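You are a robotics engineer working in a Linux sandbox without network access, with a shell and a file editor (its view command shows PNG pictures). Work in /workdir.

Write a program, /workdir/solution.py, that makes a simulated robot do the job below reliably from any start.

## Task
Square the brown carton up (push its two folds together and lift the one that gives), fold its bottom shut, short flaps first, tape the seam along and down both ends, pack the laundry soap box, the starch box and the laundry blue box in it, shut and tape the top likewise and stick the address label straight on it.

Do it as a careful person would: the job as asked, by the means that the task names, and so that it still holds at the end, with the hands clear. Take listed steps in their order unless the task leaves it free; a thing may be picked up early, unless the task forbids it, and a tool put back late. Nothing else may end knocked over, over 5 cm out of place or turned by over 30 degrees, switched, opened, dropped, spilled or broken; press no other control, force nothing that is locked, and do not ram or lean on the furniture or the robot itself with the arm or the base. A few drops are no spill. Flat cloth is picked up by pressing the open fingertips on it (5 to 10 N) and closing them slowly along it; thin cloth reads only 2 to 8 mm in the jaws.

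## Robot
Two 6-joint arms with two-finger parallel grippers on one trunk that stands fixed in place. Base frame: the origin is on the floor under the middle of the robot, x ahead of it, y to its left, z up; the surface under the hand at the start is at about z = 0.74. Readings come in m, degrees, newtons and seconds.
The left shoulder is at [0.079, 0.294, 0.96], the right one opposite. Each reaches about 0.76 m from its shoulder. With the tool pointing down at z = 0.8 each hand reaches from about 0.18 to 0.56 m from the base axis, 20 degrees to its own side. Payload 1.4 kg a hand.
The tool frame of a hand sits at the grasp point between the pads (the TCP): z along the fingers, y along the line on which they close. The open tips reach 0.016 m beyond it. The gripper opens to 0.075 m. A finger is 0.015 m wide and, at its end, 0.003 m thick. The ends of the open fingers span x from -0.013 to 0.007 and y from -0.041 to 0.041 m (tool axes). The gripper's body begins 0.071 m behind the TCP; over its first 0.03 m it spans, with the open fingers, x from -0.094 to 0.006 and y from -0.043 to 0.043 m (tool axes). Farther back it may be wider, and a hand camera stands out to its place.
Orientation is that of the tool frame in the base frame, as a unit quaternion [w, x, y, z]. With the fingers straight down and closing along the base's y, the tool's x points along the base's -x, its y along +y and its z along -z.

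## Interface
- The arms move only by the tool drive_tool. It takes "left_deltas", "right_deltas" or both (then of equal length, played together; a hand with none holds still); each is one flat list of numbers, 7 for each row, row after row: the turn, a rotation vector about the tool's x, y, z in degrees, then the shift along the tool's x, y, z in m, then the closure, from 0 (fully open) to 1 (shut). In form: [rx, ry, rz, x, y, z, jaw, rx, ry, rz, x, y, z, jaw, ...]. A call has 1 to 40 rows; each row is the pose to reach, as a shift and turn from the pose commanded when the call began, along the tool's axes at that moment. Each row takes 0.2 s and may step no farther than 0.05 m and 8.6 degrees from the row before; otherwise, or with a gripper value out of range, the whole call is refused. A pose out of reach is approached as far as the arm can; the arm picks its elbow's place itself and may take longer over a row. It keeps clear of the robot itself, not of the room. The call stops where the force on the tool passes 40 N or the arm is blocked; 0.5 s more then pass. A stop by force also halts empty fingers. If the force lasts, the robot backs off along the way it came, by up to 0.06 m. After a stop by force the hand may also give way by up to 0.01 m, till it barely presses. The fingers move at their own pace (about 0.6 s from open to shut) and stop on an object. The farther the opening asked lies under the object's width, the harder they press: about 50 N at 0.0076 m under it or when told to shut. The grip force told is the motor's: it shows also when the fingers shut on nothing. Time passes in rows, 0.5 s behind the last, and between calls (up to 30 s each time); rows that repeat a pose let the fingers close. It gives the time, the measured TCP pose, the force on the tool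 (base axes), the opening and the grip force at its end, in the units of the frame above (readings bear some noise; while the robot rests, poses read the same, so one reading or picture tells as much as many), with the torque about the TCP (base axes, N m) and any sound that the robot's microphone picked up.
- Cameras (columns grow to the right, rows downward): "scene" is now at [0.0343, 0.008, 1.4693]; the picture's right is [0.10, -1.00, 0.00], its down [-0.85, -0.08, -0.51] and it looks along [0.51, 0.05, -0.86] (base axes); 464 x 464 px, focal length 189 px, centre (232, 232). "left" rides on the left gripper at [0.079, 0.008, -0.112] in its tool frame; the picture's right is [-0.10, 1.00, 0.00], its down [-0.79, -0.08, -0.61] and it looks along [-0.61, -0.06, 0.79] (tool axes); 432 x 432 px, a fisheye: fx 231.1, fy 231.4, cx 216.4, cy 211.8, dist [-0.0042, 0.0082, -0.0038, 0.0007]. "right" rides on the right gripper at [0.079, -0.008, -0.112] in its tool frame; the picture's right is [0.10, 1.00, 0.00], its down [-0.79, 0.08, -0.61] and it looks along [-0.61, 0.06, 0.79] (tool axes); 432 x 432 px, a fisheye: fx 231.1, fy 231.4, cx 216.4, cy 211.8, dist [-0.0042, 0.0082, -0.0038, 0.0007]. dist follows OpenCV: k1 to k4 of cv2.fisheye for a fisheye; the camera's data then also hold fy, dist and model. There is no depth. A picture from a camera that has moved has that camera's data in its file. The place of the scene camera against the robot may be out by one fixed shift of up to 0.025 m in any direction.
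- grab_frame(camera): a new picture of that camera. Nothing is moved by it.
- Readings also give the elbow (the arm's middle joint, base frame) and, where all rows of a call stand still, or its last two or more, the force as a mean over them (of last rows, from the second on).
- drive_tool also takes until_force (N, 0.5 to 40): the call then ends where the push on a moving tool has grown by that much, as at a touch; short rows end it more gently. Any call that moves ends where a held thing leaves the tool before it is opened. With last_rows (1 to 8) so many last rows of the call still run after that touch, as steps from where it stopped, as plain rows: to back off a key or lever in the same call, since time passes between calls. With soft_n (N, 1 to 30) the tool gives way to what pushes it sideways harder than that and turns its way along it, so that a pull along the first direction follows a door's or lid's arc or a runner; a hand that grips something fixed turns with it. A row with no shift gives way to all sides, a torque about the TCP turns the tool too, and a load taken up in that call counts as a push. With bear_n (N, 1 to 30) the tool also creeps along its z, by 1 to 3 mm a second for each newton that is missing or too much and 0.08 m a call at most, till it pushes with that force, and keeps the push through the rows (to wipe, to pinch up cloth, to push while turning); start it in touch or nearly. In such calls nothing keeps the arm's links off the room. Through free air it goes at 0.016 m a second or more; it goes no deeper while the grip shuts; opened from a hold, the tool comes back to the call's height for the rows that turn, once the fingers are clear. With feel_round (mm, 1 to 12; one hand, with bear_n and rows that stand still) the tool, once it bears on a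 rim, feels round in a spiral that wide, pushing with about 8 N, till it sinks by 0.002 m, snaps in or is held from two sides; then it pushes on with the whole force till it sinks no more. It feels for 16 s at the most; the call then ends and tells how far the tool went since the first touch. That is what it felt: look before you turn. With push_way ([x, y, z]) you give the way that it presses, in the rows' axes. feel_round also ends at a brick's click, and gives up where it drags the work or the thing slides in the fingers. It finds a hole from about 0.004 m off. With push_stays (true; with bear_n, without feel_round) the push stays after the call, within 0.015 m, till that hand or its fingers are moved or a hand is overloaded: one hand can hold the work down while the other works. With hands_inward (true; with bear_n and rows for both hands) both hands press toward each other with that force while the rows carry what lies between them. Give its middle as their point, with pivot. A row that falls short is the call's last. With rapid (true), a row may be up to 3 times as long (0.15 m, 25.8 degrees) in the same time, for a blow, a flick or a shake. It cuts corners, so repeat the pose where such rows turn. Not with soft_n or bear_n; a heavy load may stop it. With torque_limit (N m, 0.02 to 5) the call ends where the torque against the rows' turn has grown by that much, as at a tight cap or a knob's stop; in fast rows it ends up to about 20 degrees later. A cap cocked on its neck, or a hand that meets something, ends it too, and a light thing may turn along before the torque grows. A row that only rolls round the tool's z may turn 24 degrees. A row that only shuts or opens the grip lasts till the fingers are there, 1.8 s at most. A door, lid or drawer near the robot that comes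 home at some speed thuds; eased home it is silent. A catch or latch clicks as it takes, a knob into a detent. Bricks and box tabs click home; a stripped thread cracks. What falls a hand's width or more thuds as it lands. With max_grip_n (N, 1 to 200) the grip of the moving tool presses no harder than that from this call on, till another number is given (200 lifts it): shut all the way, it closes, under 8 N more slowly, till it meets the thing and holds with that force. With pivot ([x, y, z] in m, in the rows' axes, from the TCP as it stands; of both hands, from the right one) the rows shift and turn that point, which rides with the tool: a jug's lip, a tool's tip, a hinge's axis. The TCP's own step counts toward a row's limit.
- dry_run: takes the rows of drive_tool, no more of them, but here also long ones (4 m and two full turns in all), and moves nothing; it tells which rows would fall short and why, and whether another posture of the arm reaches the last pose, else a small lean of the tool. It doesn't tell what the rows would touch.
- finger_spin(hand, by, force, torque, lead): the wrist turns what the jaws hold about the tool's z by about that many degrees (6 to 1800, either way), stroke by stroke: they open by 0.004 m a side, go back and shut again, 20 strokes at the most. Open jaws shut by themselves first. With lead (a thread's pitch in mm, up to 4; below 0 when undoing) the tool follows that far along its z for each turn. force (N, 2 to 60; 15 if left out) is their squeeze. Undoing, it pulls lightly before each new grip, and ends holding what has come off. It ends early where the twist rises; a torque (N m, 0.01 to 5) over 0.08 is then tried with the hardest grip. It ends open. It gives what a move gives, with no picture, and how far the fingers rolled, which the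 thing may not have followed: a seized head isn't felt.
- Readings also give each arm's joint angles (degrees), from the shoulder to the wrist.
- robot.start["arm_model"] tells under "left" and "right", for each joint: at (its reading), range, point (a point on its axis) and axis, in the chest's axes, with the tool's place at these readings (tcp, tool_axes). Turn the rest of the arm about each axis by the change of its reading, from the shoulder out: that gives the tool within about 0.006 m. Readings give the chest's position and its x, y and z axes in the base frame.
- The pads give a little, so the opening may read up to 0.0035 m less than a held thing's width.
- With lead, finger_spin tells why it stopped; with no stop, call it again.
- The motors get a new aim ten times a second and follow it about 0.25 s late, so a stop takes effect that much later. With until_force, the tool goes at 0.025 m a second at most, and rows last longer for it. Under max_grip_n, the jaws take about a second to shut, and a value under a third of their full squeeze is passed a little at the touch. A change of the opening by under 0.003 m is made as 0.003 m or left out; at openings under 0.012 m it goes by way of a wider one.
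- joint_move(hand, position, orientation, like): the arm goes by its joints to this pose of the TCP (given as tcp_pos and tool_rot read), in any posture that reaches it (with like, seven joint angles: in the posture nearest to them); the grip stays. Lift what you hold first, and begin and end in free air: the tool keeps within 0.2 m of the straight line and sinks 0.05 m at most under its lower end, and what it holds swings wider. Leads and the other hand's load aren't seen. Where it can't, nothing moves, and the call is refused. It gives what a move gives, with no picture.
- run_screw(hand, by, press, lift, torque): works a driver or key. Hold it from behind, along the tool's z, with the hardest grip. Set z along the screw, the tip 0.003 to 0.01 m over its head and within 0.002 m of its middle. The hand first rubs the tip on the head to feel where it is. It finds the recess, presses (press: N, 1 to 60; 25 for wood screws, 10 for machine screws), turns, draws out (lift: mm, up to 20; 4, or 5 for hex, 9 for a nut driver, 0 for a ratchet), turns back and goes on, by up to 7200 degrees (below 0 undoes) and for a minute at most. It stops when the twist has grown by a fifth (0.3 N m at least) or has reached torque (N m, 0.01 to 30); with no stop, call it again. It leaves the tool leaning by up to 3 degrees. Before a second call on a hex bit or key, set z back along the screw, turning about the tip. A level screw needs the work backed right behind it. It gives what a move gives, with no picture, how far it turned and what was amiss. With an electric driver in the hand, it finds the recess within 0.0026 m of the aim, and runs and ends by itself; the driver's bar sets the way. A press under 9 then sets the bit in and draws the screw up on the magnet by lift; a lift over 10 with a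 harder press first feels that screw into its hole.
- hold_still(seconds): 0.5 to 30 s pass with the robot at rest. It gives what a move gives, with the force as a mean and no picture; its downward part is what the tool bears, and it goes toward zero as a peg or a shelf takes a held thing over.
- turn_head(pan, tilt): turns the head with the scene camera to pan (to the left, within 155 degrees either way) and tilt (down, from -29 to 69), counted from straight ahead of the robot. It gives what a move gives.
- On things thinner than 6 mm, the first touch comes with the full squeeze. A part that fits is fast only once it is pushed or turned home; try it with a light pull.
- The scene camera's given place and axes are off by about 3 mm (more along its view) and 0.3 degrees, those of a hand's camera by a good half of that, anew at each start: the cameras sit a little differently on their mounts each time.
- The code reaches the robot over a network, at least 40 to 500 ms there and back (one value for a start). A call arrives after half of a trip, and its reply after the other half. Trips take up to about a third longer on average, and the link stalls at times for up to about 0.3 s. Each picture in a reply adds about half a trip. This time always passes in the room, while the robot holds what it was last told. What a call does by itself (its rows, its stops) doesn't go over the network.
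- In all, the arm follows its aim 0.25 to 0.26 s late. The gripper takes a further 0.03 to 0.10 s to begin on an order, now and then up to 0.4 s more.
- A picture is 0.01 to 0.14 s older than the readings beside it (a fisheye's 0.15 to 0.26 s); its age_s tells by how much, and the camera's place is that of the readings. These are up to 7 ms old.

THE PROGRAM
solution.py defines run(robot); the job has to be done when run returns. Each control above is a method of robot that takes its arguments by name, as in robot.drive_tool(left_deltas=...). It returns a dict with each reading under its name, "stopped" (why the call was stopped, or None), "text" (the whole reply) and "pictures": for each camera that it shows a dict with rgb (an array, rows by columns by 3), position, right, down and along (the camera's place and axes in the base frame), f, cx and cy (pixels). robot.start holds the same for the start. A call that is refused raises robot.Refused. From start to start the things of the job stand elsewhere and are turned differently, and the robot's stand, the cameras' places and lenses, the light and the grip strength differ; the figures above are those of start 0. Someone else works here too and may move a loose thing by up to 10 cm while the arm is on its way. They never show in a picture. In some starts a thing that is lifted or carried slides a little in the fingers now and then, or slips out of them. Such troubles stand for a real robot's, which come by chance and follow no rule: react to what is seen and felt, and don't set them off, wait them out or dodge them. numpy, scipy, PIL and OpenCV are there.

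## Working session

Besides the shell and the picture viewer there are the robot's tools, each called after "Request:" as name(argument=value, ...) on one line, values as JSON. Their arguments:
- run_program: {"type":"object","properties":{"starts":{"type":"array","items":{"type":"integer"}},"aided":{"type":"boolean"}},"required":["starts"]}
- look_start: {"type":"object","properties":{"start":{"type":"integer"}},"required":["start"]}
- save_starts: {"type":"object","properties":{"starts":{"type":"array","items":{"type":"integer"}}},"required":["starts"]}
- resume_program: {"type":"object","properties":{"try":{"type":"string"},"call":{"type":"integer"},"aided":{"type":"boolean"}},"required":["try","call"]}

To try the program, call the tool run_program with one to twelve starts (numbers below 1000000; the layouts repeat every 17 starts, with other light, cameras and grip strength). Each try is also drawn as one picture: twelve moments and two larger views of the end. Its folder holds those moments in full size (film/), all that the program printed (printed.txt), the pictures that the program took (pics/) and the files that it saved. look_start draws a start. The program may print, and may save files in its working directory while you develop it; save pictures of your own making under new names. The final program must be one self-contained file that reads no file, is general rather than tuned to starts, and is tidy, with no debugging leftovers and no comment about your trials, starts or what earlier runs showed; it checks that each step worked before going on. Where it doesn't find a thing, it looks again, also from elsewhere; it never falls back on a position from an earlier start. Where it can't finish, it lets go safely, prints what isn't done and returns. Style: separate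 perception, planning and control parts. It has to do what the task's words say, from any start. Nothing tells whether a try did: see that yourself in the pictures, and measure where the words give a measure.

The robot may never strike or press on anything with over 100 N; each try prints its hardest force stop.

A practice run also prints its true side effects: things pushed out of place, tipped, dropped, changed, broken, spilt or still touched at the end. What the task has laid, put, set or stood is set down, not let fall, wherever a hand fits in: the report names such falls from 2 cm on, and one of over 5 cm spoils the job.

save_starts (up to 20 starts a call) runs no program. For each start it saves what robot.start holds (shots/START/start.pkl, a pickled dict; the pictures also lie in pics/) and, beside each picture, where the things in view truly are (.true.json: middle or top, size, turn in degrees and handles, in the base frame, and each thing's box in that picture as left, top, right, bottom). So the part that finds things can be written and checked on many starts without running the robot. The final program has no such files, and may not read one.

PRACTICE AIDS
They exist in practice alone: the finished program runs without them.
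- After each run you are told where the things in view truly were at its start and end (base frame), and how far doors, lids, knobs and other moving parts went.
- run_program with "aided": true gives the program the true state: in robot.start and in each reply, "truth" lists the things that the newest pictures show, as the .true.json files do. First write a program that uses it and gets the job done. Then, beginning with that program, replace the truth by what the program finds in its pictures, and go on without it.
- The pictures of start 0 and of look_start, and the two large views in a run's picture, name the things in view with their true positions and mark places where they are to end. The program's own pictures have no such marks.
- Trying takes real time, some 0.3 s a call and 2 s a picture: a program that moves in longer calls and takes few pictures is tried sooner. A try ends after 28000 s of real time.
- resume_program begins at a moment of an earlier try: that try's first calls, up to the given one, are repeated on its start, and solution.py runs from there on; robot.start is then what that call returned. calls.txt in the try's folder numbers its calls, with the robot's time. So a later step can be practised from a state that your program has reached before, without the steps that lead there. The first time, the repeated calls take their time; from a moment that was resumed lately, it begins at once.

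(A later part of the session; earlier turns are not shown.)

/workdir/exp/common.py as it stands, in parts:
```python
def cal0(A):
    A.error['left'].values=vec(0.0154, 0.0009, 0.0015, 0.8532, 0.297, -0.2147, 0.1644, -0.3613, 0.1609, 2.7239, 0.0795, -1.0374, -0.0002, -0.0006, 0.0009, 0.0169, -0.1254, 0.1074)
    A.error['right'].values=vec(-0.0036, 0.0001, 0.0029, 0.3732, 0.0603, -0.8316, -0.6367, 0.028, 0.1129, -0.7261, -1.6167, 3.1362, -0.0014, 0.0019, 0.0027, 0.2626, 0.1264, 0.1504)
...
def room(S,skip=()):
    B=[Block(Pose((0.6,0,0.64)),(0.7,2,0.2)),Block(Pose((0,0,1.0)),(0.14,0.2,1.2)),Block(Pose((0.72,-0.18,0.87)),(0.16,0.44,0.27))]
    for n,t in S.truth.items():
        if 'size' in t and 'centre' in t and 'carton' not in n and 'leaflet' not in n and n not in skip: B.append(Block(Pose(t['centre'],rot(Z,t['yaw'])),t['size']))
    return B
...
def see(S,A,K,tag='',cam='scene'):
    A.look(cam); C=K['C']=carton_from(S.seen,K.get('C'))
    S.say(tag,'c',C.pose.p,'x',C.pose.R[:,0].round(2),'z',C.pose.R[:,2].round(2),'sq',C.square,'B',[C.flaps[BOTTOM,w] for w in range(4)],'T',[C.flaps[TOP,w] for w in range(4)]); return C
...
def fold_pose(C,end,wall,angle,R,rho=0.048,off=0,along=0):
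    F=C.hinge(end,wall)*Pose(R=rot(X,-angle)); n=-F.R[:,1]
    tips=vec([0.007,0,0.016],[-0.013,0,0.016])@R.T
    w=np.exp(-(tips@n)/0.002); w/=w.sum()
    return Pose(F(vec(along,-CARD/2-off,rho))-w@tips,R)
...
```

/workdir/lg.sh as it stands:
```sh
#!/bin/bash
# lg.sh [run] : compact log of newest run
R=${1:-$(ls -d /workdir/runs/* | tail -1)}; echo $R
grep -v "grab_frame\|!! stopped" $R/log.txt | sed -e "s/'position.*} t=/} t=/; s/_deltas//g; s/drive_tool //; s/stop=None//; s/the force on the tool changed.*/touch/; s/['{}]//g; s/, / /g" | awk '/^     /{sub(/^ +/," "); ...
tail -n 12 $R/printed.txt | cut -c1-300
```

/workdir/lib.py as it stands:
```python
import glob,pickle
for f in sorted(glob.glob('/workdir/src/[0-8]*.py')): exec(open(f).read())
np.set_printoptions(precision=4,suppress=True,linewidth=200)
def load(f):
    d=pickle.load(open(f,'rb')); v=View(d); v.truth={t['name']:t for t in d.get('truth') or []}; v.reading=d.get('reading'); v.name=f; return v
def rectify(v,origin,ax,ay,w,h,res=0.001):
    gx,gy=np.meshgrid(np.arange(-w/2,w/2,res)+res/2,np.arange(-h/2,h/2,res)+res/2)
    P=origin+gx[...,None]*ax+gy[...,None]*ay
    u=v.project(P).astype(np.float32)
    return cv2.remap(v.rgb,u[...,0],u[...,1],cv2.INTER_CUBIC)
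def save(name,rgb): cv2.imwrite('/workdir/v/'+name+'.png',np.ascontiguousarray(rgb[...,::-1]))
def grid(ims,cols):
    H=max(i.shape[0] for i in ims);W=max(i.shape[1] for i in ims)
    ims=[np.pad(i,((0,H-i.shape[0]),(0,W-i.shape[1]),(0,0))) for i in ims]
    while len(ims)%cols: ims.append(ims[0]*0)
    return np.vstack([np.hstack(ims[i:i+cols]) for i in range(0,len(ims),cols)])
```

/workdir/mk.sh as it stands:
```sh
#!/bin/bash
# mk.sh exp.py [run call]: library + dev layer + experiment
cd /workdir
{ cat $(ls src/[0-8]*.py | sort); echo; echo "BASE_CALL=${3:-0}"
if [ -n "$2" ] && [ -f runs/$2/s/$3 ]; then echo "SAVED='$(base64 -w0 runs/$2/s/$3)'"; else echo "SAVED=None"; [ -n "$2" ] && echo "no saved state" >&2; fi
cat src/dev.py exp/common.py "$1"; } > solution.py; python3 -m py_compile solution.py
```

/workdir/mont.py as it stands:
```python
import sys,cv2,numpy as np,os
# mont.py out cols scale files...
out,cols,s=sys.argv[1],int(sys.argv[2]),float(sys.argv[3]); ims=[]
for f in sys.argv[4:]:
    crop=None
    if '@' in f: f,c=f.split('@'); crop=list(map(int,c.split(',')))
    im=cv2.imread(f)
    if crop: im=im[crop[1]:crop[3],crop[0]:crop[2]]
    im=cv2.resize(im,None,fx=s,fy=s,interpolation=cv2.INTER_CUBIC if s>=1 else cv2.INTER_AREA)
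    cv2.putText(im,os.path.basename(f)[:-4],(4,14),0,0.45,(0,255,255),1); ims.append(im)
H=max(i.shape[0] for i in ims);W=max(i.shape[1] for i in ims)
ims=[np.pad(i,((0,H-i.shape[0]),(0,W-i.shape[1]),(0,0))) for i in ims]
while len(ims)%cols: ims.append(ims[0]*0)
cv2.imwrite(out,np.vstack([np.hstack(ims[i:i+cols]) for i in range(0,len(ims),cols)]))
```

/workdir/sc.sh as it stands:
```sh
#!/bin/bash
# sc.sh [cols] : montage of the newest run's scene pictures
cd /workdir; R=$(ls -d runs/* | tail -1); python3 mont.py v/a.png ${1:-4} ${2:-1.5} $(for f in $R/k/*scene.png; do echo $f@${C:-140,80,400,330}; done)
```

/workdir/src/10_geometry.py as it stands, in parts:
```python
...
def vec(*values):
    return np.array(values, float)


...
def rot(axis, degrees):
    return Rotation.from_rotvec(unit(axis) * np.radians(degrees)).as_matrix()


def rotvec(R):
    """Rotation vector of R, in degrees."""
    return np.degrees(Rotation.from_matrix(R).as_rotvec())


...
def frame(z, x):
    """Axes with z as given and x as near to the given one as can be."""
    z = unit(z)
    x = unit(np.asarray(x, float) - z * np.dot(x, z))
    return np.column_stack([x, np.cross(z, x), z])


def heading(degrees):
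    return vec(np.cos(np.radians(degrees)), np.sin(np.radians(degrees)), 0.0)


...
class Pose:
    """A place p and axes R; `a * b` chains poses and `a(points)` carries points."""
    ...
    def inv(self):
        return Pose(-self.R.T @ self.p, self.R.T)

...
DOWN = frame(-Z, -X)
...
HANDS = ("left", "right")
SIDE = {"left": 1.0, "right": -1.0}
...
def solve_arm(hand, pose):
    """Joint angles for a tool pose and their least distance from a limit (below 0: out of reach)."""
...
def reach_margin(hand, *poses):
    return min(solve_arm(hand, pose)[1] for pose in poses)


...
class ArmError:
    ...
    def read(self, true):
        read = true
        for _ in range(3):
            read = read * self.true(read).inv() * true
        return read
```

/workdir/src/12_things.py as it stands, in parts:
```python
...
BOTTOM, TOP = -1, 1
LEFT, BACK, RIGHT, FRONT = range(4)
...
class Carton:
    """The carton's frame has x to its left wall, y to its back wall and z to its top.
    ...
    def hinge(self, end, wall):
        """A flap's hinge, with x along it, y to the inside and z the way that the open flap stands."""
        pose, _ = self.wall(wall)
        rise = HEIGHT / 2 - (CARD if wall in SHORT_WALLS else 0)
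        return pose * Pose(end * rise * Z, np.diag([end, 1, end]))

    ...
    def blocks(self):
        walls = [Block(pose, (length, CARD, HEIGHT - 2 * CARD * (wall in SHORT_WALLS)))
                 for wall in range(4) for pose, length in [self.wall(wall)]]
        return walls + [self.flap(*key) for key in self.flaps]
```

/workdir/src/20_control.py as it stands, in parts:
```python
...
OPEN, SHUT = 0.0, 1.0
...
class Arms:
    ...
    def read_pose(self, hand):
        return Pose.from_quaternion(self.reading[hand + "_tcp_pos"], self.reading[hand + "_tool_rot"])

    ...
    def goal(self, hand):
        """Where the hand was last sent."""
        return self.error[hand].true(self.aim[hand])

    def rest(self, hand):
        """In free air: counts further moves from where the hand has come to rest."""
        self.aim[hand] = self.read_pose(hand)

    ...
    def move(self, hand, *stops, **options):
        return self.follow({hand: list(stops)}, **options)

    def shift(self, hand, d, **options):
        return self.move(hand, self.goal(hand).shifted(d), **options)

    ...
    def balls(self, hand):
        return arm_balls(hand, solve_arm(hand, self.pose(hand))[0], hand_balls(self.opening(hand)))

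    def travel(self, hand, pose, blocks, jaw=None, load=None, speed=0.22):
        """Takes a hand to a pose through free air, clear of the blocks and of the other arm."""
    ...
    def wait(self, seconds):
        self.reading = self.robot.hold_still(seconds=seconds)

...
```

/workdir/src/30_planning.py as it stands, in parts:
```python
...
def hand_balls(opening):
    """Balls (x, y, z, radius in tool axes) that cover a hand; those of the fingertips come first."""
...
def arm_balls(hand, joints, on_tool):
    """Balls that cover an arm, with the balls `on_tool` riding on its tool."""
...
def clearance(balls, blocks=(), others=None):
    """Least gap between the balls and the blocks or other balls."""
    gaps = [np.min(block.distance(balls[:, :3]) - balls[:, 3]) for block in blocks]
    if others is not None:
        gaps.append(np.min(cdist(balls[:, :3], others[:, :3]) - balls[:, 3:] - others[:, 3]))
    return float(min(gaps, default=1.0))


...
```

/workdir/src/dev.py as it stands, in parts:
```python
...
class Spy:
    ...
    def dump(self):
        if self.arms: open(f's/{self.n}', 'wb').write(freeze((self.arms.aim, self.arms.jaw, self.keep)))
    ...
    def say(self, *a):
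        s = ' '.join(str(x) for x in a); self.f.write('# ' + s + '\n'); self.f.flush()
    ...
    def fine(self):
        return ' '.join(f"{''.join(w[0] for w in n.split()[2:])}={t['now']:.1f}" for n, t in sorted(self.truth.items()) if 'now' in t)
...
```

Request:
resume_program(try="014_start0", call=49, aided=true)

```text
start 0: the program ran to its end; ended at 108 s after 28 calls; force stops 0; side effects: order carton front bottom is still touched; order carton right bottom is still touched; picture: runs/024_start0/film.png
truly, at the start (base frame, m): brown carton middle [0.445, -0.088, 0.742], turned -88.0 degrees; laundry soap box middle [0.358, 0.17, 0.755], turned -145.0 degrees; brown carton inside top [0.403, -0.09, 0.813], turned -88.0 degrees; starch box middle [0.535, 0.088, 0.758], turned -168.0 degrees; laundry blue box middle [0.346, 0.267, 0.757], turned 44.0 degrees; address label middle [0.499, 0.217, 0.815], turned -71.0 degrees; brown carton left bottom flap middle [0.364, -0.061, 0.748], turned to 0.0 degrees (shut 90.0, open 0.0); label feeder middle [0.523, 0.225, 0.777], turned -71.0 degrees; brown carton front bottom flap middle [0.361, -0.092, 0.742], turned to 0.0 degrees (shut 90.0, open 0.0); brown carton left wall middle [0.444, -0.058, 0.748], turned to 2.0 degrees (shut 90.0, open 0.0); brown carton back bottom flap middle [0.366, -0.231, 0.751], turned to 0.0 degrees (shut 90.0, open 0.0); brown carton back wall middle [0.45, -0.228, 0.751], turned to 178.0 degrees (shut 90.0, open 0.0); brown carton left top flap middle [0.524, -0.055, 0.748], turned to 0.0 degrees (shut 90.0, open 0.0); brown carton front top flap middle [0.529, -0.085, 0.742], turned to 0.0 degrees (shut 90.0, open 0.0); brown carton back top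 flap middle [0.534, -0.225, 0.751], turned to 0.0 degrees (shut 90.0, open 0.0)
truly, at the end (base frame, m): brown carton middle [0.456, -0.121, 0.857], turned -177.0 degrees; laundry soap box middle [0.358, 0.17, 0.755], turned -145.0 degrees; brown carton inside top [0.46, -0.183, 0.912], turned -177.0 degrees; starch box middle [0.535, 0.088, 0.758], turned -168.0 degrees; laundry blue box middle [0.346, 0.267, 0.757], turned 44.0 degrees; address label middle [0.499, 0.217, 0.815], turned -71.0 degrees; brown carton front bottom flap middle [0.455, -0.096, 0.936], turned to -15.0 degrees (shut 90.0, open 0.0); brown carton right bottom flap middle [0.396, -0.169, 0.947], turned to 7.1 degrees (shut 90.0, open 0.0); brown carton right wall middle [0.393, -0.187, 0.87], turned to 119.4 degrees (shut 90.0, open 0.0); brown carton right top flap middle [0.393, -0.202, 0.791], turned to 0.2 degrees (shut 90.0, open 0.0); brown carton left bottom flap middle [0.595, -0.159, 0.947], turned to 0.0 degrees (shut 90.0, open 0.0); brown carton back bottom flap middle [0.531, -0.229, 0.964], turned to -8.4 degrees (shut 90.0, open 0.0); brown carton back wall middle [0.532, -0.24, 0.882], turned to 60.6 degrees (shut 90.0, open 0.0); brown carton front top flap middle [0.457, -0.137, 0.775], turned to -0.1 degrees (shut 90.0, open 0.0); brown carton left wall middle [0.595, -0.174, 0.869], turned to 119.4 degrees (shut 90.0, open 0.0); brown carton back top flap middle [0.532, -0.257, 0.799], turned to 0.0 degrees (shut 90.0, open 0.0)
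truly, parts that move: brown carton left bottom flap turns from 90 (shut) to 0 (open) degrees: 0 at the start, 0 to 0 on the way, 0 at the end; brown carton front bottom flap turns from 90 (shut) to 0 (open) degrees: 0 at the start, -18.8 to 0.1 on the way, -15 at the end; brown carton left wall turns from 90 (shut) to 0 (open) degrees: 2 at the start, 2 to 119.4 on the way, 119.4 at the end; brown carton back bottom flap turns from 90 (shut) to 0 (open) degrees: 0 at the start, -27.1 to 0 on the way, -8.4 at the end; brown carton back wall turns from 90 (shut) to 0 (open) degrees: 178 at the start, 60.6 to 178 on the way, 60.6 at the end; brown carton left top flap turns from 90 (shut) to 0 (open) degrees: 0 at the start, 0 to 0 on the way, 0 at the end; brown carton front top flap turns from 90 (shut) to 0 (open) degrees: 0 at the start, -0.8 to 0.6 on the way, -0.1 at the end; brown carton back top flap turns from 90 (shut) to 0 (open) degrees: 0 at the start, 0 to 0 on the way, 0 at the end
```

```bash
cd /workdir && ./lg.sh; ./sc.sh 4 1.2
```

```text
/workdir/runs/024_start0

#  c [ 0.4188 -0.1902  0.8125] x [-0.04  1.    0.  ] z [ 1.    0.04 -0.  ] sq 78.4 B [0.0 0.0 -0.0 0.1] T [0.0 0.0 -0.0 0.0]
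# 9.63796923054619 (0 -92 0.0 -1 -10 (-35 -10 0))
# take [1 5 9]
51 right: 22 t=69.0  R p=[0.2743 -0.2101 0.896] F=[0.1 -0.5 0.6] o=0.0749
52 right: 4 t=70.6  R p=[0.3277 -0.2109 0.8934] F=[-2.1 -0.8 0.7] o=0.0749
53 right: 3 t=71.9  R p=[0.3379 -0.2087 0.91] F=[-0.9 0.4 -2.0] o=0.0196
54 right: 1 t=73.1  R p=[0.3432 -0.209 0.918] F=[-0.7 -1.2 2.0] o=0.0028
# pinched c [ 0.4305 -0.1862  0.8141] x [ 0.  1. -0.] z [ 1.   -0.   -0.08] sq 71.8 B [0.0 -27.1 -0.0 0.1] T [0.0 0.0 0.2 0.0]
56 right: 12 t=76.6  R p=[0.4311 -0.2166 1.0176] F=[-2.4 -1.4 -2.9] o=0.0024
# mid c [ 0.4377 -0.1951  0.8836] x [ 0.7   0.71 -0.03] z [ 0.38 -0.41 -0.83] sq 70.7 B [0.0 -11.5 -0.0 0.1] T [0.0 0.0 0.2 0.0]
58 right: 13 t=80.4  R p=[0.425 -0.2697 0.9667] F=[3.0 0.1 1.0] o=0.0024
# up c [ 0.4408 -0.1964  0.8614] x [ 1.    0.01 -0.02] z [-0.02 -0.01 -1.  ] sq 77.3 B [0.0 -3.2 -0.0 0.1] T [0.0 0.0 0.2 0.0]
60 right: 2 t=81.9  R p=[0.4218 -0.2689 0.9613] F=[-0.2 -0.4 20.8] o=0.0024
# down c [ 0.439  -0.1968  0.859 ] x [1. 0. 0.] z [ 0.  0. -1.] sq 78.0 B [0.0 -1.5 -0.0 0.1] T [0.0 0.0 0.2 0.0]
62 right: 1 t=83.6  R p=[0.4228 -0.2699 0.9525] F=[-0.7 -0.6 0.1] o=0.0395
63 right: 3 t=85.0  R p=[0.4137 -0.2704 1.0095] F=[-1.8 -0.4 -2.3] o=0.0395
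# free c [ 0.439  -0.1963  0.859 ] x [1.   0.01 0.  ] z [ 0.  0. -1.] sq 78.0 B [0.0 -7.5 -0.0 0.1] T [0.0 0.0 0.2 0.0]
# take [56 64 65]
65 left: 6 t=87.5  L p=[0.4447 -0.1272 1.0156] F=[0.9 -1.0 0.9] o=0.0749
66 left: 4 t=89.0  L p=[0.4464 -0.1244 0.9634] F=[-0.5 -1.5 1.8] o=0.0749
67 left: 3 t=90.4  L p=[0.4489 -0.1108 0.9573] F=[2.9 -3.2 1.8] o=0.0206
68 left: 1 t=96.2  L p=[0.4477 -0.1061 0.9531] F=[-0.3 -0.2 0.2] o=0.0035
# held c [ 0.4397 -0.1915  0.8674] x [1.   0.03 0.  ] z [ 0.   -0.14 -0.99] sq 76.9 B [0.0 -5.2 -0.0 -18.8] T [0.0 0.0 0.2 0.3]
70 right: 11 t=99.5  R p=[0.2894 -0.1814 0.9667] F=[-0.1 -0.9 0.1] o=0.0
71 right: 5 t=101.3  R p=[0.3252 -0.187 0.9649] F=[-2.3 -1.1 -1.9] o=0.0
# (0 15) bbf=-8 btf=0 bw=93 fbf=-10 ftf=-1 lbf=0 ltf=0 lw=87 rbf=2 rtf=0 rw=87
72 right: 2 t=102.4  R p=[0.3369 -0.1894 0.9616] F=[-3.4 -0.9 -0.7] o=0.0
# (30,) bbf=-8 btf=0 bw=87 fbf=-12 ftf=-1 lbf=0 ltf=0 lw=93 rbf=3 rtf=0 rw=93
73 right: 2 t=103.6  R p=[0.3469 -0.1919 0.9549] F=[-2.2 -0.3 -0.9] o=0.0
# (45,) bbf=-8 btf=0 bw=81 fbf=-13 ftf=-1 lbf=0 ltf=0 lw=99 rbf=4 rtf=0 rw=99
74 right: 2 t=104.8  R p=[0.3586 -0.1944 0.9486] F=[-3.6 0.1 -0.4] o=0.0
# (60,) bbf=-8 btf=0 bw=74 fbf=-14 ftf=-1 lbf=0 ltf=0 lw=106 rbf=5 rtf=0 rw=106
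75 right: 2 t=106.0  R p=[0.3738 -0.1971 0.942] F=[-3.9 -0.3 -0.1] o=0.0
# (75,) bbf=-8 btf=0 bw=66 fbf=-14 ftf=-1 lbf=0 ltf=0 lw=114 rbf=6 rtf=0 rw=114
76 right: 2 t=107.2  R p=[0.3813 -0.1978 0.933] F=[-1.5 -0.1 2.0] o=0.0
# (90,) bbf=-8 btf=0 bw=61 fbf=-15 ftf=-0 lbf=0 ltf=0 lw=119 rbf=7 rtf=0 rw=119
#  c [ 0.494  -0.1807  0.8692] x [ 1.    0.05 -0.  ] z [ 0.01 -0.19 -0.98] sq 119.4 B [0.0 -8.4 7.1 -15.0] T [0.0 0.0 0.2 0.3]
```

View /workdir/v/a.png

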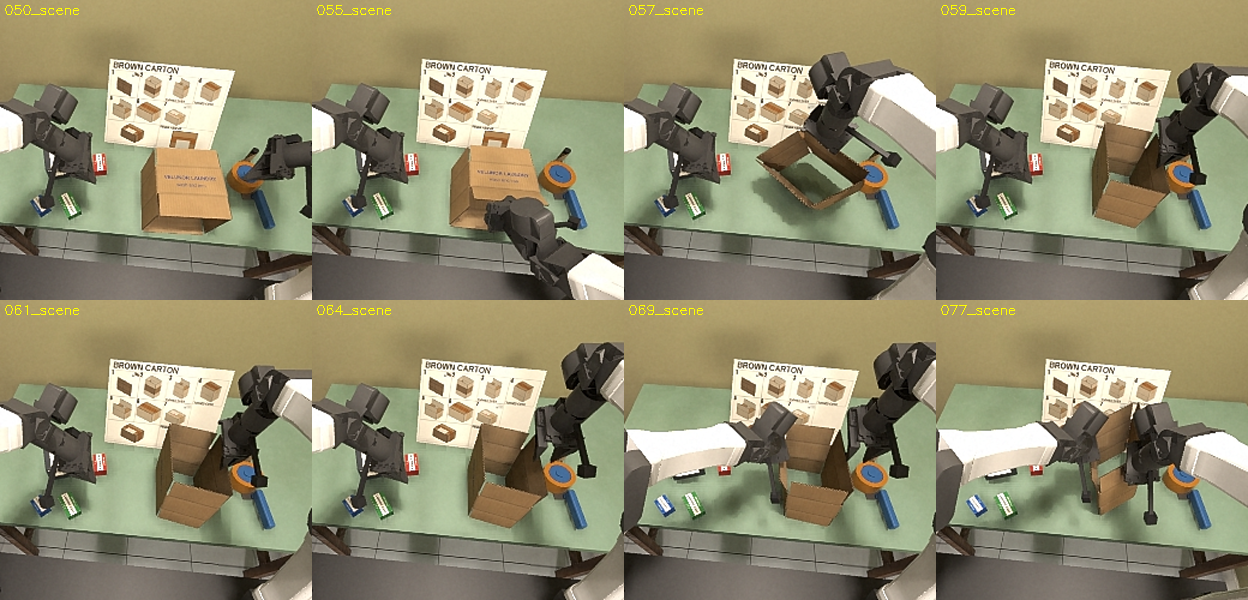

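```bash
cd /workdir && cat exp/e8.py exp/e11.py; ./lg.sh runs/014_start0 | head -20; ls runs/014_start0/k
```

```text
def main(S,A,K):
    A.look('left'); A.look('right')
    L=A.aim['left'].shifted(-0.005*Y); R=A.aim['right']
    h=0.005
    A.follow({'left':[L,L,L],'right':[R.shifted(-0.012*Y),R.shifted(-0.012*Y+h*Z),R.shifted(h*Z)]},speed=0.04)
    for F,up in ((6,0.002),(12,0.008),(20,0.012),(27,0.012),(30,0.016),(30,0.022)):
        d=unit(vec(0,0.34,-up))
        A.follow({'left':[pressing('left',L.shifted(-0.0001*F*Y),-F*d-2*Z)],'right':[pressing('right',R.shifted((h+up)*Z+0.0001*F*Y),F*d)]},speed=0.04,spin=10)
        S.say(F,S.fine(),S.where())
        if S.truth['brown carton left wall']['now']>4: break
    else: return
    R0=R.shifted(h*Z); K.update(L=L,R0=R0)
    for th,F in ((12,22),(20,15),(30,10),(45,7),(60,5),(75,4),(90,4)):
        t=np.radians(th); at=vec(0,0.14*(1-np.cos(t)),0.14*np.sin(t))
        d=unit(vec(0,0.34,0)-at)
        A.follow({'left':[pressing('left',L.shifted(-0.0001*F*Y),-F*d*Y-2*Z)],'right':[pressing('right',R0.shifted(at+(0.0001*F+0.002)*Y),F*d)]},speed=0.04,spin=10)
        S.say(th,S.fine(),S.where())
        if th in (30,60,90): A.look('scene'); A.look('right')
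    A.shift('right',vec(0,-0.06,0.02),speed=0.04); S.say(S.fine(),S.where()); A.wait(3); S.say(S.fine()); A.look('scene')
def main(S,A,K):
    L,R0=K['L'],K['R0']; d=vec(-0.03,-0.09,0)
    def arc(th,F):
        t=np.radians(th); at=vec(0,0.14*(1-np.cos(t)),0.14*np.sin(t))
        return pressing('right',R0.shifted(at-0.003*Y+d),F)
    A.shift('left',0.012*Z); A.follow({h:[A.goal(h).shifted(d)] for h in HANDS},speed=0.06); S.say(S.fine(),S.where())
    A.move('right',arc(92,vec(0,3,-8)),speed=0.04,spin=10); S.say(S.fine(),S.where())
    L=L.shifted(d+0.012*Z)
    A.move('left',L.shifted(vec(0,0.01,0.01)),L.shifted(vec(0,0.04,0.07)),L.shifted(vec(-0.05,0.15,0.2)),speed=0.08); S.say(S.fine(),S.where())
    A.move('right',*[arc(th,F) for th,F in ((100,vec(0,2,-8)),(110,vec(0,1,-7)),(120,vec(0,0,-6)),(130,vec(0,0,-5)),(136,vec(0,0,-4)))],speed=0.06,spin=10); S.say(S.fine(),S.where())
    A.move('right',*[arc(th,vec(0,0,-2)) for th in (130,120,110,100)],arc(90,0*Z),arc(90,0*Z).shifted(vec(0,-0.05,0.05)),speed=0.06); A.look('scene'); S.say(S.fine(),S.where())
    cal0(A)
    c,u,ax=tube(S); u=unit(u*[1,1,0])
    turn(S,A,c,u,0.074,0.119,off=0.01*Z)
runs/014_start0

43 left: 1 t=46.6  L p=[0.4158 0.0136 0.7708] F=[-1.1 3.6 -2.9] o=0.0
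44 left: 8 right: 8 t=49.0  L p=[0.3865 -0.0763 0.7727] F=[-2.4 5.1 0.0] o=0.0 R p=[0.398 -0.2786 0.8937] F=[-0.1 -1.0 -0.1] o=0.0
# bbf=0.0 btf=0.0 bw=84.5 fbf=0.1 ftf=0.2 lbf=0.0 ltf=0.0 lw=95.5 rbf=-0.0 rtf=-0.0 rw=95.5 [0.418 -0.177 0.746] yaw=-88.0 tilt=2
45 right: 2 t=50.1  R p=[0.3973 -0.2805 0.8925] F=[1.2 -1.1 4.3] o=0.0
# bbf=0.0 btf=0.0 bw=84.5 fbf=0.1 ftf=0.2 lbf=0.0 ltf=0.0 lw=95.5 rbf=-0.0 rtf=-0.0 rw=95.5 [0.418 -0.178 0.746] yaw=-88.0 tilt=2
46 left: 19 t=54.7  L p=[0.3388 0.0709 0.9746] F=[0.7 -0.3 -1.4] o=0.0
# bbf=0.0 btf=0.0 bw=86.9 fbf=0.1 ftf=0.2 lbf=0.0 ltf=0.0 lw=93.1 rbf=-0.0 rtf=-0.0 rw=93.1 [0.418 -0.177 0.742] yaw=-88.0 tilt=0
47 right: 11 t=57.6  R p=[0.3951 -0.1864 0.853] F=[-0.1 -3.6 8.5] o=0.0
# bbf=0.0 btf=0.0 bw=45.0 fbf=0.1 ftf=0.2 lbf=0.0 ltf=0.0 lw=135.0 rbf=-0.0 rtf=-0.0 rw=135.0 [0.418 -0.176 0.742] yaw=-88.0 tilt=0
48 right: 19 t=62.2  R p=[0.4003 -0.3371 0.9456] F=[-2.8 1.4 -0.4] o=0.0
# bbf=0.0 btf=0.0 bw=101.6 fbf=0.1 ftf=0.2 lbf=0.0 ltf=0.0 lw=78.4 rbf=-0.0 rtf=-0.0 rw=78.4 [0.418 -0.176 0.742] yaw=-88.0 tilt=0
50 left: 17 t=66.7  L p=[0.3944 -0.0299 0.8791] F=[-0.4 -0.4 3.0] o=0.0403
51 right: 10 t=69.7  R p=[0.4154 -0.3458 0.8597] F=[-1.2 2.7 1.7] o=0.0403
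52 left: 3 right: 3 t=71.0  L p=[0.3947 -0.0465 0.8439] F=[-0.7 0.7 1.8] o=0.0403 R p=[0.4152 -0.3261 0.8162] F=[-0.3 -0.4 1.1] o=0.0403 !! left hand out of reach approached as far as the arm can: row 3 (row 3: joint 4 at its end (1 is at the shoulder); short 
55 left: 6 right: 6 t=73.8  L p=[0.3924 -0.0728 0.8486] F=[0.3 2.8 -0.6] o=0.0399 R p=[0.4131 -0.3025 0.8184] F=[1.0 -2.9 -0.1] o=0.0403
# bbf=0 btf=0 bw=94 fbf=0 ftf=0 lbf=0 ltf=0 lw=86 rbf=-0 rtf=-0 rw=86 (array([ 0.418  -0.187   0.8135]) array([-0.049   0.9988  0.0049]) array([-1.   -0.05  0.  ]))
# margins [[7 23 38 49 55 54 49 44 38 33 33] [10 15 20 25 30 22 12 4 -3 -10 -7]]
57 left: 20 right: 20 t=78.6  L p=[0.4243 -0.0789 0.924] F=[-4.4 1.4 0.0] o=0.0403 R p=[0.4296 -0.2974 0.9118] F=[-0.1 0.5 0.7] o=0.0403 !! right hand out of reach approached as far as the arm can: row 18 (row 18: joint 4 at its end (1 is at the shoulder); sho
049_scene.pkl
049_scene.png
053_left.pkl
053_left.png
054_right.pkl
054_right.png
056_scene.pkl
056_scene.png
058_scene.pkl
058_scene.png
061_scene.pkl
061_scene.png
```

```bash
cd /workdir && cat >> exp/common.py <<'E'
def aiming(head,down,cam):
    z=np.cos(np.radians(down))*heading(head)-np.sin(np.radians(down))*Z
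    return frame(z,cam*heading(head+90))
E
cat > exp/e18.py <<'E'
def main(S,A,K):
    cal0(A); C=see(S,A,K)
    R=aiming(-45,25,1); along=C.hinge(BOTTOM,LEFT).inv()(C.hinge(BOTTOM,LEFT).p-0.02*Z)[0]
    P=lambda a,off=0: fold_pose(C,BOTTOM,LEFT,a,R,0.045,off,along)
    S.say([int(reach_margin('left',P(a))) for a in (0,45,90,130)])
    A.travel('left',P(0,0.02),room(S)+C.blocks(),SHUT); A.rest('left')
    def go(*angs): A.move('left',*[P(a) for a in angs],speed=0.05); S.say(angs,S.fine())
    go(0,15); go(30,45); go(60,75); go(90); go(75,60,45); go(60,75,90,105); go(120); see(S,A,K); go(105,90,75,60)
    A.move('left',A.goal('left')*Pose(-0.05*Z)); A.wait(3); see(S,A,K)
    A.shift('right',vec(0,-0.05,0.05),speed=0.06); see(S,A,K)
E
cat > t10.py <<'E'
from lib import *
exec(open('exp/common.py').read())
C=Carton(Pose((0.418,-0.177,0.814),np.column_stack([Y,Z,X])))
R=aiming(-45,25,1); along=C.hinge(BOTTOM,LEFT).inv()(C.hinge(BOTTOM,LEFT).p-0.02*Z)[0]
P=lambda a,off=0: fold_pose(C,BOTTOM,LEFT,a,R,0.045,off,along)
print([(P(a).p,int(reach_margin('left',P(a)))) for a in (0,45,90,130)])
E
python3 t10.py; ./mk.sh exp/e18.py 014_start0 46
```

```text
[(array([ 0.3279, -0.0536,  0.8008]), 19), (array([ 0.3326, -0.093 ,  0.8008]), 27), (array([ 0.3568, -0.1147,  0.8008]), 32), (array([ 0.3862, -0.1055,  0.8008]), 32)]
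```

Request:
resume_program(try="014_start0", call=46, aided=true)

```text
start 0: the program ran to its end; ended at 83 s after 16 calls; force stops 0; side effects: order carton back bottom is still touched; order carton right bottom is still touched; picture: runs/025_start0/film.png
truly, at the start (base frame, m): brown carton middle [0.445, -0.088, 0.742], turned -88.0 degrees; laundry soap box middle [0.358, 0.17, 0.755], turned -145.0 degrees; brown carton inside top [0.403, -0.09, 0.813], turned -88.0 degrees; starch box middle [0.535, 0.088, 0.758], turned -168.0 degrees; laundry blue box middle [0.346, 0.267, 0.757], turned 44.0 degrees; address label middle [0.499, 0.217, 0.815], turned -71.0 degrees; brown carton left bottom flap middle [0.364, -0.061, 0.748], turned to 0.0 degrees (shut 90.0, open 0.0); label feeder middle [0.523, 0.225, 0.777], turned -71.0 degrees; brown carton front bottom flap middle [0.361, -0.092, 0.742], turned to 0.0 degrees (shut 90.0, open 0.0); brown carton left wall middle [0.444, -0.058, 0.748], turned to 2.0 degrees (shut 90.0, open 0.0); brown carton back bottom flap middle [0.366, -0.231, 0.751], turned to 0.0 degrees (shut 90.0, open 0.0); brown carton back wall middle [0.45, -0.228, 0.751], turned to 178.0 degrees (shut 90.0, open 0.0); brown carton left top flap middle [0.524, -0.055, 0.748], turned to 0.0 degrees (shut 90.0, open 0.0); brown carton front top flap middle [0.529, -0.085, 0.742], turned to 0.0 degrees (shut 90.0, open 0.0); brown carton back top flap middle [0.534, -0.225, 0.751], turned to 0.0 degrees (shut 90.0, open 0.0)
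truly, at the end (base frame, m): brown carton middle [0.435, -0.206, 0.768], turned -81.0 degrees; laundry soap box middle [0.358, 0.17, 0.755], turned -145.0 degrees; starch box middle [0.535, 0.088, 0.758], turned -168.0 degrees; laundry blue box middle [0.346, 0.267, 0.757], turned 44.0 degrees; address label middle [0.499, 0.217, 0.815], turned -71.0 degrees; brown carton left bottom flap middle [0.344, -0.13, 0.815], turned to 1.4 degrees (shut 90.0, open 0.0); brown carton right bottom flap middle [0.374, -0.326, 0.864], turned to -3.6 degrees (shut 90.0, open 0.0); brown carton right wall middle [0.452, -0.312, 0.863], turned to 67.6 degrees (shut 90.0, open 0.0); brown carton back bottom flap middle [0.357, -0.236, 0.913], turned to -2.2 degrees (shut 90.0, open 0.0); brown carton back wall middle [0.44, -0.224, 0.91], turned to 112.4 degrees (shut 90.0, open 0.0); brown carton left wall middle [0.423, -0.117, 0.814], turned to 67.6 degrees (shut 90.0, open 0.0); brown carton front bottom flap middle [0.352, -0.218, 0.769], turned to 0.2 degrees (shut 90.0, open 0.0); brown carton right top flap middle [0.531, -0.301, 0.862], turned to -0.0 degrees (shut 90.0, open 0.0); brown carton back top flap middle [0.523, -0.211, 0.908], turned to 0.0 degrees (shut 90.0, open 0.0); brown carton left top flap middle [0.502, -0.106, 0.813], turned to 0.0 degrees (shut 90.0, open 0.0); blue tape gun middle [0.489, -0.453, 0.769], turned 5.0 degrees
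truly, parts that move: brown carton left bottom flap turns from 90 (shut) to 0 (open) degrees: 0 at the start, 0 to 9.3 on the way, 1.4 at the end; brown carton front bottom flap turns from 90 (shut) to 0 (open) degrees: 0 at the start, 0 to 0.2 on the way, 0.2 at the end; brown carton left wall turns from 90 (shut) to 0 (open) degrees: 2 at the start, 2 to 112.2 on the way, 67.6 at the end; brown carton back bottom flap turns from 90 (shut) to 0 (open) degrees: 0 at the start, -2.2 to 0 on the way, -2.2 at the end; brown carton back wall turns from 90 (shut) to 0 (open) degrees: 178 at the start, 67.8 to 178 on the way, 112.4 at the end; brown carton left top flap turns from 90 (shut) to 0 (open) degrees: 0 at the start, 0 to 0 on the way, 0 at the end; brown carton front top flap turns from 90 (shut) to 0 (open) degrees: 0 at the start, 0 to 0.2 on the way, 0.2 at the end; brown carton back top flap turns from 90 (shut) to 0 (open) degrees: 0 at the start, 0 to 0 on the way, 0 at the end
```

```bash
cd /workdir && ./lg.sh; ./sc.sh 4 1.2
```

```text
/workdir/runs/025_start0

#  c [ 0.4175 -0.1735  0.8133] x [-0.04  1.    0.  ] z [1.   0.04 0.  ] sq 93.1 B [0.0 0.0 -0.0 0.1] T [0.0 0.0 -0.0 0.2]
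# [19 27 32 32]
48 left: 32 t=62.6  L p=[0.329 -0.0322 0.8141] F=[-0.7 0.7 2.4] o=0.0 !! left hand out of reach approached as far as the arm can: row 32 (row 32: the arm would meet the robots body; short by 0.02 m and 4.0 degrees)
49 left: 6 t=63.5  L p=[0.329 -0.0324 0.8136] F=[-0.4 1.1 1.9] o=0.0 !! left hand out of reach approached as far as the arm can: row 1 (row 1: the arm would meet the robots body; short by 0.008 m and 1.0 degrees)
# (0 15) bbf=0.0 btf=0.0 bw=86.9 fbf=0.1 ftf=0.2 lbf=0.0 ltf=0.0 lw=93.1 rbf=-0.0 rtf=-0.0 rw=93.1
50 left: 8 t=64.5  L p=[0.3284 -0.0367 0.8154] F=[0.2 0.7 2.2] o=0.0 !! left hand out of reach approached as far as the arm can: row 1 (row 1: the arm would meet the robots body; short by 0.006 m and 0.0 degrees)
# (30 45) bbf=0.0 btf=0.0 bw=86.9 fbf=0.1 ftf=0.2 lbf=0.0 ltf=0.0 lw=93.1 rbf=-0.0 rtf=-0.0 rw=93.1
51 left: 10 t=65.5  L p=[0.3272 -0.0406 0.8156] F=[-0.4 0.4 -0.8] o=0.0 !! left hand out of reach approached as far as the arm can: row 1 (row 1: the arm would meet the robots body; short by 0.006 m and 0.0 degrees)
# (60 75) bbf=0.0 btf=0.0 bw=86.9 fbf=0.1 ftf=0.2 lbf=0.0 ltf=0.0 lw=93.1 rbf=-0.0 rtf=-0.0 rw=93.1
52 left: 9 t=68.0  L p=[0.3435 -0.1112 0.8089] F=[-0.8 4.1 1.0] o=0.0
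# (90,) bbf=0.0 btf=0.0 bw=71.5 fbf=0.2 ftf=0.2 lbf=4.8 ltf=0.0 lw=108.5 rbf=-0.0 rtf=-0.0 rw=108.5
53 left: 6 t=69.5  L p=[0.3251 -0.1111 0.8091] F=[-0.1 -0.2 -2.3] o=0.0 !! left hand out of reach approached as far as the arm can: row 4 (row 4: the arm would meet the robots body; short by 0.004 m and 0.0 degrees)
# (75 60 45) bbf=0.0 btf=0.0 bw=73.5 fbf=0.2 ftf=0.2 lbf=2.0 ltf=0.0 lw=106.5 rbf=-0.0 rtf=-0.0 rw=106.5
54 left: 7 t=71.7  L p=[0.3537 -0.1151 0.8146] F=[-2.0 3.8 -0.4] o=0.0
# (60 75 90 105) bbf=-0.8 btf=0.0 bw=67.8 fbf=0.2 ftf=0.2 lbf=8.1 ltf=0.0 lw=112.2 rbf=-0.0 rtf=-0.0 rw=112.2
55 left: 2 t=72.9  L p=[0.3644 -0.1108 0.8136] F=[-1.3 3.7 0.8] o=0.0
# (120,) bbf=-1.2 btf=0.0 bw=69.8 fbf=0.2 ftf=0.2 lbf=9.3 ltf=0.0 lw=110.2 rbf=-0.5 rtf=-0.0 rw=110.2
#  c [ 0.4542 -0.2073  0.8146] x [-0.09  0.99 -0.06] z [ 1.    0.09 -0.01] sq 110.1 B [9.3 -1.2 -0.5 0.2] T [0.0 0.0 -0.0 0.2]
57 left: 8 t=75.6  L p=[0.3216 -0.1126 0.8139] F=[1.0 -0.6 -2.5] o=0.0
# (105 90 75 60) bbf=-1.1 btf=0.0 bw=72.4 fbf=0.2 ftf=0.2 lbf=2.3 ltf=0.0 lw=107.6 rbf=-0.5 rtf=-0.0 rw=107.6
58 left: 2 t=76.8  L p=[0.2904 -0.0823 0.8351] F=[0.1 -1.5 -3.8] o=0.0
59 hold_still seconds: 3 t=80.5  L p=[0.2903 -0.0818 0.8354] F=[0.0 -0.2 -1.5] o=0.0 R p=[0.3966 -0.2846 0.888] F=[-0.3 -1.1 -0.4] o=0.0
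#  c [ 0.4391 -0.1679  0.8141] x [-0.16  0.99 -0.01] z [ 0.99  0.16 -0.01] sq 85.3 B [2.1 -1.3 -2.8 0.2] T [0.0 0.0 -0.0 0.2]
61 right: 6 t=82.9  R p=[0.3943 -0.3334 0.9379] F=[-3.1 2.1 -0.8] o=0.0
#  c [ 0.4374 -0.2149  0.8386] x [-0.14  0.96 -0.25] z [ 0.99  0.15 -0.02] sq 67.6 B [1.4 -2.2 -3.6 0.2] T [0.0 0.0 -0.0 0.2]
```

```bash
cd /workdir && cat > exp/e19.py <<'E'
def main(S,A,K):
    rs=np.random.default_rng(1); out=[]
    def probe(h,P):
        st=A.aim[h].inv()*P
        try: t=S.r.dry_run(**{h+'_deltas':[*map(float,rotvec(st.R)),*map(float,st.p),1.0]})['text']
        except Exception as e: t='REFUSED '+str(e)
        o=HANDS[h=='left']; out.append((h,P.p,P.R,A.read_pose(o).p,A.read_pose(o).R,t))
    def rand(lo,hi,h,tilt=70):
        while True:
            P=Pose(rs.uniform(lo,hi),rot(Z,rs.uniform(-90,60)*SIDE[h])@rot(Y,-rs.uniform(0,tilt))@DOWN@rot(Z,rs.uniform(-100,100)))
            if reach_margin(h,P)>12: return P
    A.travel('right',Pose((0.25,-0.55,1.0),DOWN),room(S),SHUT)
    A.travel('left',Pose((0.38,0.05,0.92),aiming(-45,55,1)),room(S),SHUT); A.rest('left')
    n=0
    while n<260:
        P=rand((0.22,-0.25,0.78),(0.42,0.1,1.05),'left')
        B=arm_balls('left',solve_arm('left',P)[0],hand_balls(0)); d=(np.hypot(B[:,0],B[:,1])-B[:,3]).min()
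        if d<0.19: probe('left',P); n+=1
    for Q in (Pose((0.45,-0.16,0.93),aiming(0,65,-1)),Pose((0.42,-0.16,0.93),rot(X,30)@frame(-Z,-Y))):
        A.travel('right',Q,room(S),SHUT); A.rest('right'); other=A.balls('right'); n=0
        while n<130:
            P=rand((0.3,-0.2,0.86),(0.52,0.0,1.0),'left',55)
            B=arm_balls('left',solve_arm('left',P)[0],hand_balls(0)); d=(np.hypot(B[:,0],B[:,1])-B[:,3]).min()
            if d>0.17 and -0.01<clearance(B,(),other)<0.07: probe('left',P); n+=1
    pickle.dump(out,open('dry.pkl','wb'))
    for o in out[:3]: print(o[-1])
E
python3 -c "
from lib import *
exec(open('exp/common.py').read())
print(reach_margin('left',Pose((0.38,0.05,0.92),aiming(-45,55,1))),[reach_margin('right',Q) for Q in (Pose((0.25,-0.55,1.0),DOWN),Pose((0.45,-0.16,0.93),aiming(0,65,-1)),Pose((0.42,-0.16,0.93),rot(X,30)@frame(-Z,-Y)))])"; ./mk.sh exp/e19.py
```

```text
27.16142649216691 [5.807852033233743, 48.27852789238786, 28.838032683896728]
```

Request:
run_program(starts=[0], aided=true)

```text
start 0: the program ran to its end; ended at 142 s after 524 calls; force stops 0; side effects: none; picture: runs/026_start0/film.png
truly, at the start (base frame, m): brown carton middle [0.445, -0.088, 0.742], turned -88.0 degrees; laundry soap box middle [0.358, 0.17, 0.755], turned -145.0 degrees; brown carton inside top [0.403, -0.09, 0.813], turned -88.0 degrees; starch box middle [0.535, 0.088, 0.758], turned -168.0 degrees; laundry blue box middle [0.346, 0.267, 0.757], turned 44.0 degrees; address label middle [0.499, 0.217, 0.815], turned -71.0 degrees; brown carton left bottom flap middle [0.364, -0.061, 0.748], turned to 0.0 degrees (shut 90.0, open 0.0); label feeder middle [0.523, 0.225, 0.777], turned -71.0 degrees; brown carton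 front bottom flap middle [0.361, -0.092, 0.742], turned to 0.0 degrees (shut 90.0, open 0.0); brown carton left wall middle [0.444, -0.058, 0.748], turned to 2.0 degrees (shut 90.0, open 0.0); brown carton back bottom flap middle [0.366, -0.231, 0.751], turned to 0.0 degrees (shut 90.0, open 0.0); brown carton back wall middle [0.45, -0.228, 0.751], turned to 178.0 degrees (shut 90.0, open 0.0); brown carton left top flap middle [0.524, -0.055, 0.748], turned to 0.0 degrees (shut 90.0, open 0.0); brown carton front top flap middle [0.529, -0.085, 0.742], turned to 0.0 degrees (shut 90.0, open 0.0); brown carton back top flap middle [0.534, -0.225, 0.751], turned to 0.0 degrees (shut 90.0, open 0.0)
truly, at the end (base frame, m): brown carton middle [0.445, -0.088, 0.742], turned -88.0 degrees; laundry soap box middle [0.358, 0.17, 0.755], turned -145.0 degrees; brown carton inside top [0.403, -0.09, 0.813], turned -88.0 degrees; starch box middle [0.535, 0.088, 0.758], turned -168.0 degrees; laundry blue box middle [0.346, 0.267, 0.757], turned 44.0 degrees; address label middle [0.499, 0.217, 0.815], turned -71.0 degrees; brown carton back wall middle [0.45, -0.228, 0.751], turned to 178.0 degrees (shut 90.0, open 0.0); brown carton back bottom flap middle [0.366, -0.231, 0.751], turned to 0.0 degrees (shut 90.0, open 0.0); brown carton left bottom flap middle [0.364, -0.061, 0.748], turned to 0.0 degrees (shut 90.0, open 0.0); brown carton left wall middle [0.444, -0.058, 0.748], turned to 2.0 degrees (shut 90.0, open 0.0); brown carton front bottom flap middle [0.361, -0.092, 0.742], turned to 0.0 degrees (shut 90.0, open 0.0); brown carton back top flap middle [0.534, -0.225, 0.751], turned to 0.0 degrees (shut 90.0, open 0.0); brown carton front top flap middle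 [0.529, -0.085, 0.742], turned to 0.0 degrees (shut 90.0, open 0.0); brown carton left top flap middle [0.524, -0.055, 0.748], turned to 0.0 degrees (shut 90.0, open 0.0); label feeder middle [0.523, 0.225, 0.777], turned -71.0 degrees; leaflet middle [0.745, -0.131, 0.873], turned -93.0 degrees
truly, parts that move: brown carton left bottom flap turns from 90 (shut) to 0 (open) degrees: 0 at the start, 0 to 0 on the way, 0 at the end; brown carton front bottom flap turns from 90 (shut) to 0 (open) degrees: 0 at the start, 0 to 0 on the way, 0 at the end; brown carton left wall turns from 90 (shut) to 0 (open) degrees: 2 at the start, 2 to 2 on the way, 2 at the end; brown carton back bottom flap turns from 90 (shut) to 0 (open) degrees: 0 at the start, 0 to 0 on the way, 0 at the end; brown carton back wall turns from 90 (shut) to 0 (open) degrees: 178 at the start, 178 to 178 on the way, 178 at the end; brown carton left top flap turns from 90 (shut) to 0 (open) degrees: 0 at the start, 0 to 0 on the way, 0 at the end; brown carton front top flap turns from 90 (shut) to 0 (open) degrees: 0 at the start, 0 to 0 on the way, 0 at the end; brown carton back top flap turns from 90 (shut) to 0 (open) degrees: 0 at the start, 0 to 0 on the way, 0 at the end
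every row is in reach
every row is in reach
every row is in reach
```

```bash
cd /workdir && R=$(ls -d runs/* | tail -1); cut -c1-400 $R/printed.txt | head; python3 - <<'E'
from lib import *
import re,collections
D=pickle.load(open(sorted(glob.glob('runs/*'))[-1]+'/dry.pkl','rb'))
c=collections.Counter((i>=260,re.sub(r'[-\d.]+','#',d[-1])[:230]) for i,d in enumerate(D))
for k,v in c.most_common(14): print(v,k)
E
```

```text
every row is in reach
every row is in reach
every row is in reach
230 (False, 'every row is in reach')
211 (True, 'every row is in reach')
21 (False, "left hand would fall short: row # (row #: the arm would meet the robot's body; short by # m and # degrees; no clear posture reaches the last pose from here; it does with the tool turned by [#, #, #] degrees about the base axes)")
20 (True, 'left hand would fall short: row # (row #: the arm would meet the other arm; short by # m and # degrees; no clear posture reaches the last pose from here; it does with the tool turned by [#, #, #] degrees about the base axes)')
17 (True, 'left hand would fall short: row # (row #: joint # at its end (# is at the shoulder); short by # m and # degrees; another posture of the arm reaches the last pose)')
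11 (True, 'left hand would fall short: row # (row #: the arm would meet the other arm; short by # m and # degrees; another posture of the arm reaches the last pose)')
5 (False, 'left hand would fall short: row # (row #: joint # at its end (# is at the shoulder); short by # m and # degrees; another posture of the arm reaches the last pose)')
2 (False, "left hand would fall short: row # (row #: the arm would meet the robot's body; short by # m and # degrees; no clear posture reaches the last pose from here)")
1 (False, 'left hand would fall short: row # (row #: the arm would meet the other arm; short by # m and # degrees; no clear posture reaches the last pose from here; it does with the tool turned by [#, #, #] degrees about the base axes)')
1 (False, "left hand would fall short: row # (row #: the arm would meet the robot's body; short by # m and # degrees; another posture of the arm reaches the last pose)")
1 (True, 'left hand would fall short: row # (row #: joint # at its end (# is at the shoulder); short by # m and # degrees; no clear posture reaches the last pose from here; it does with the tool turned by [#, #, #] degrees about the base ax')
```

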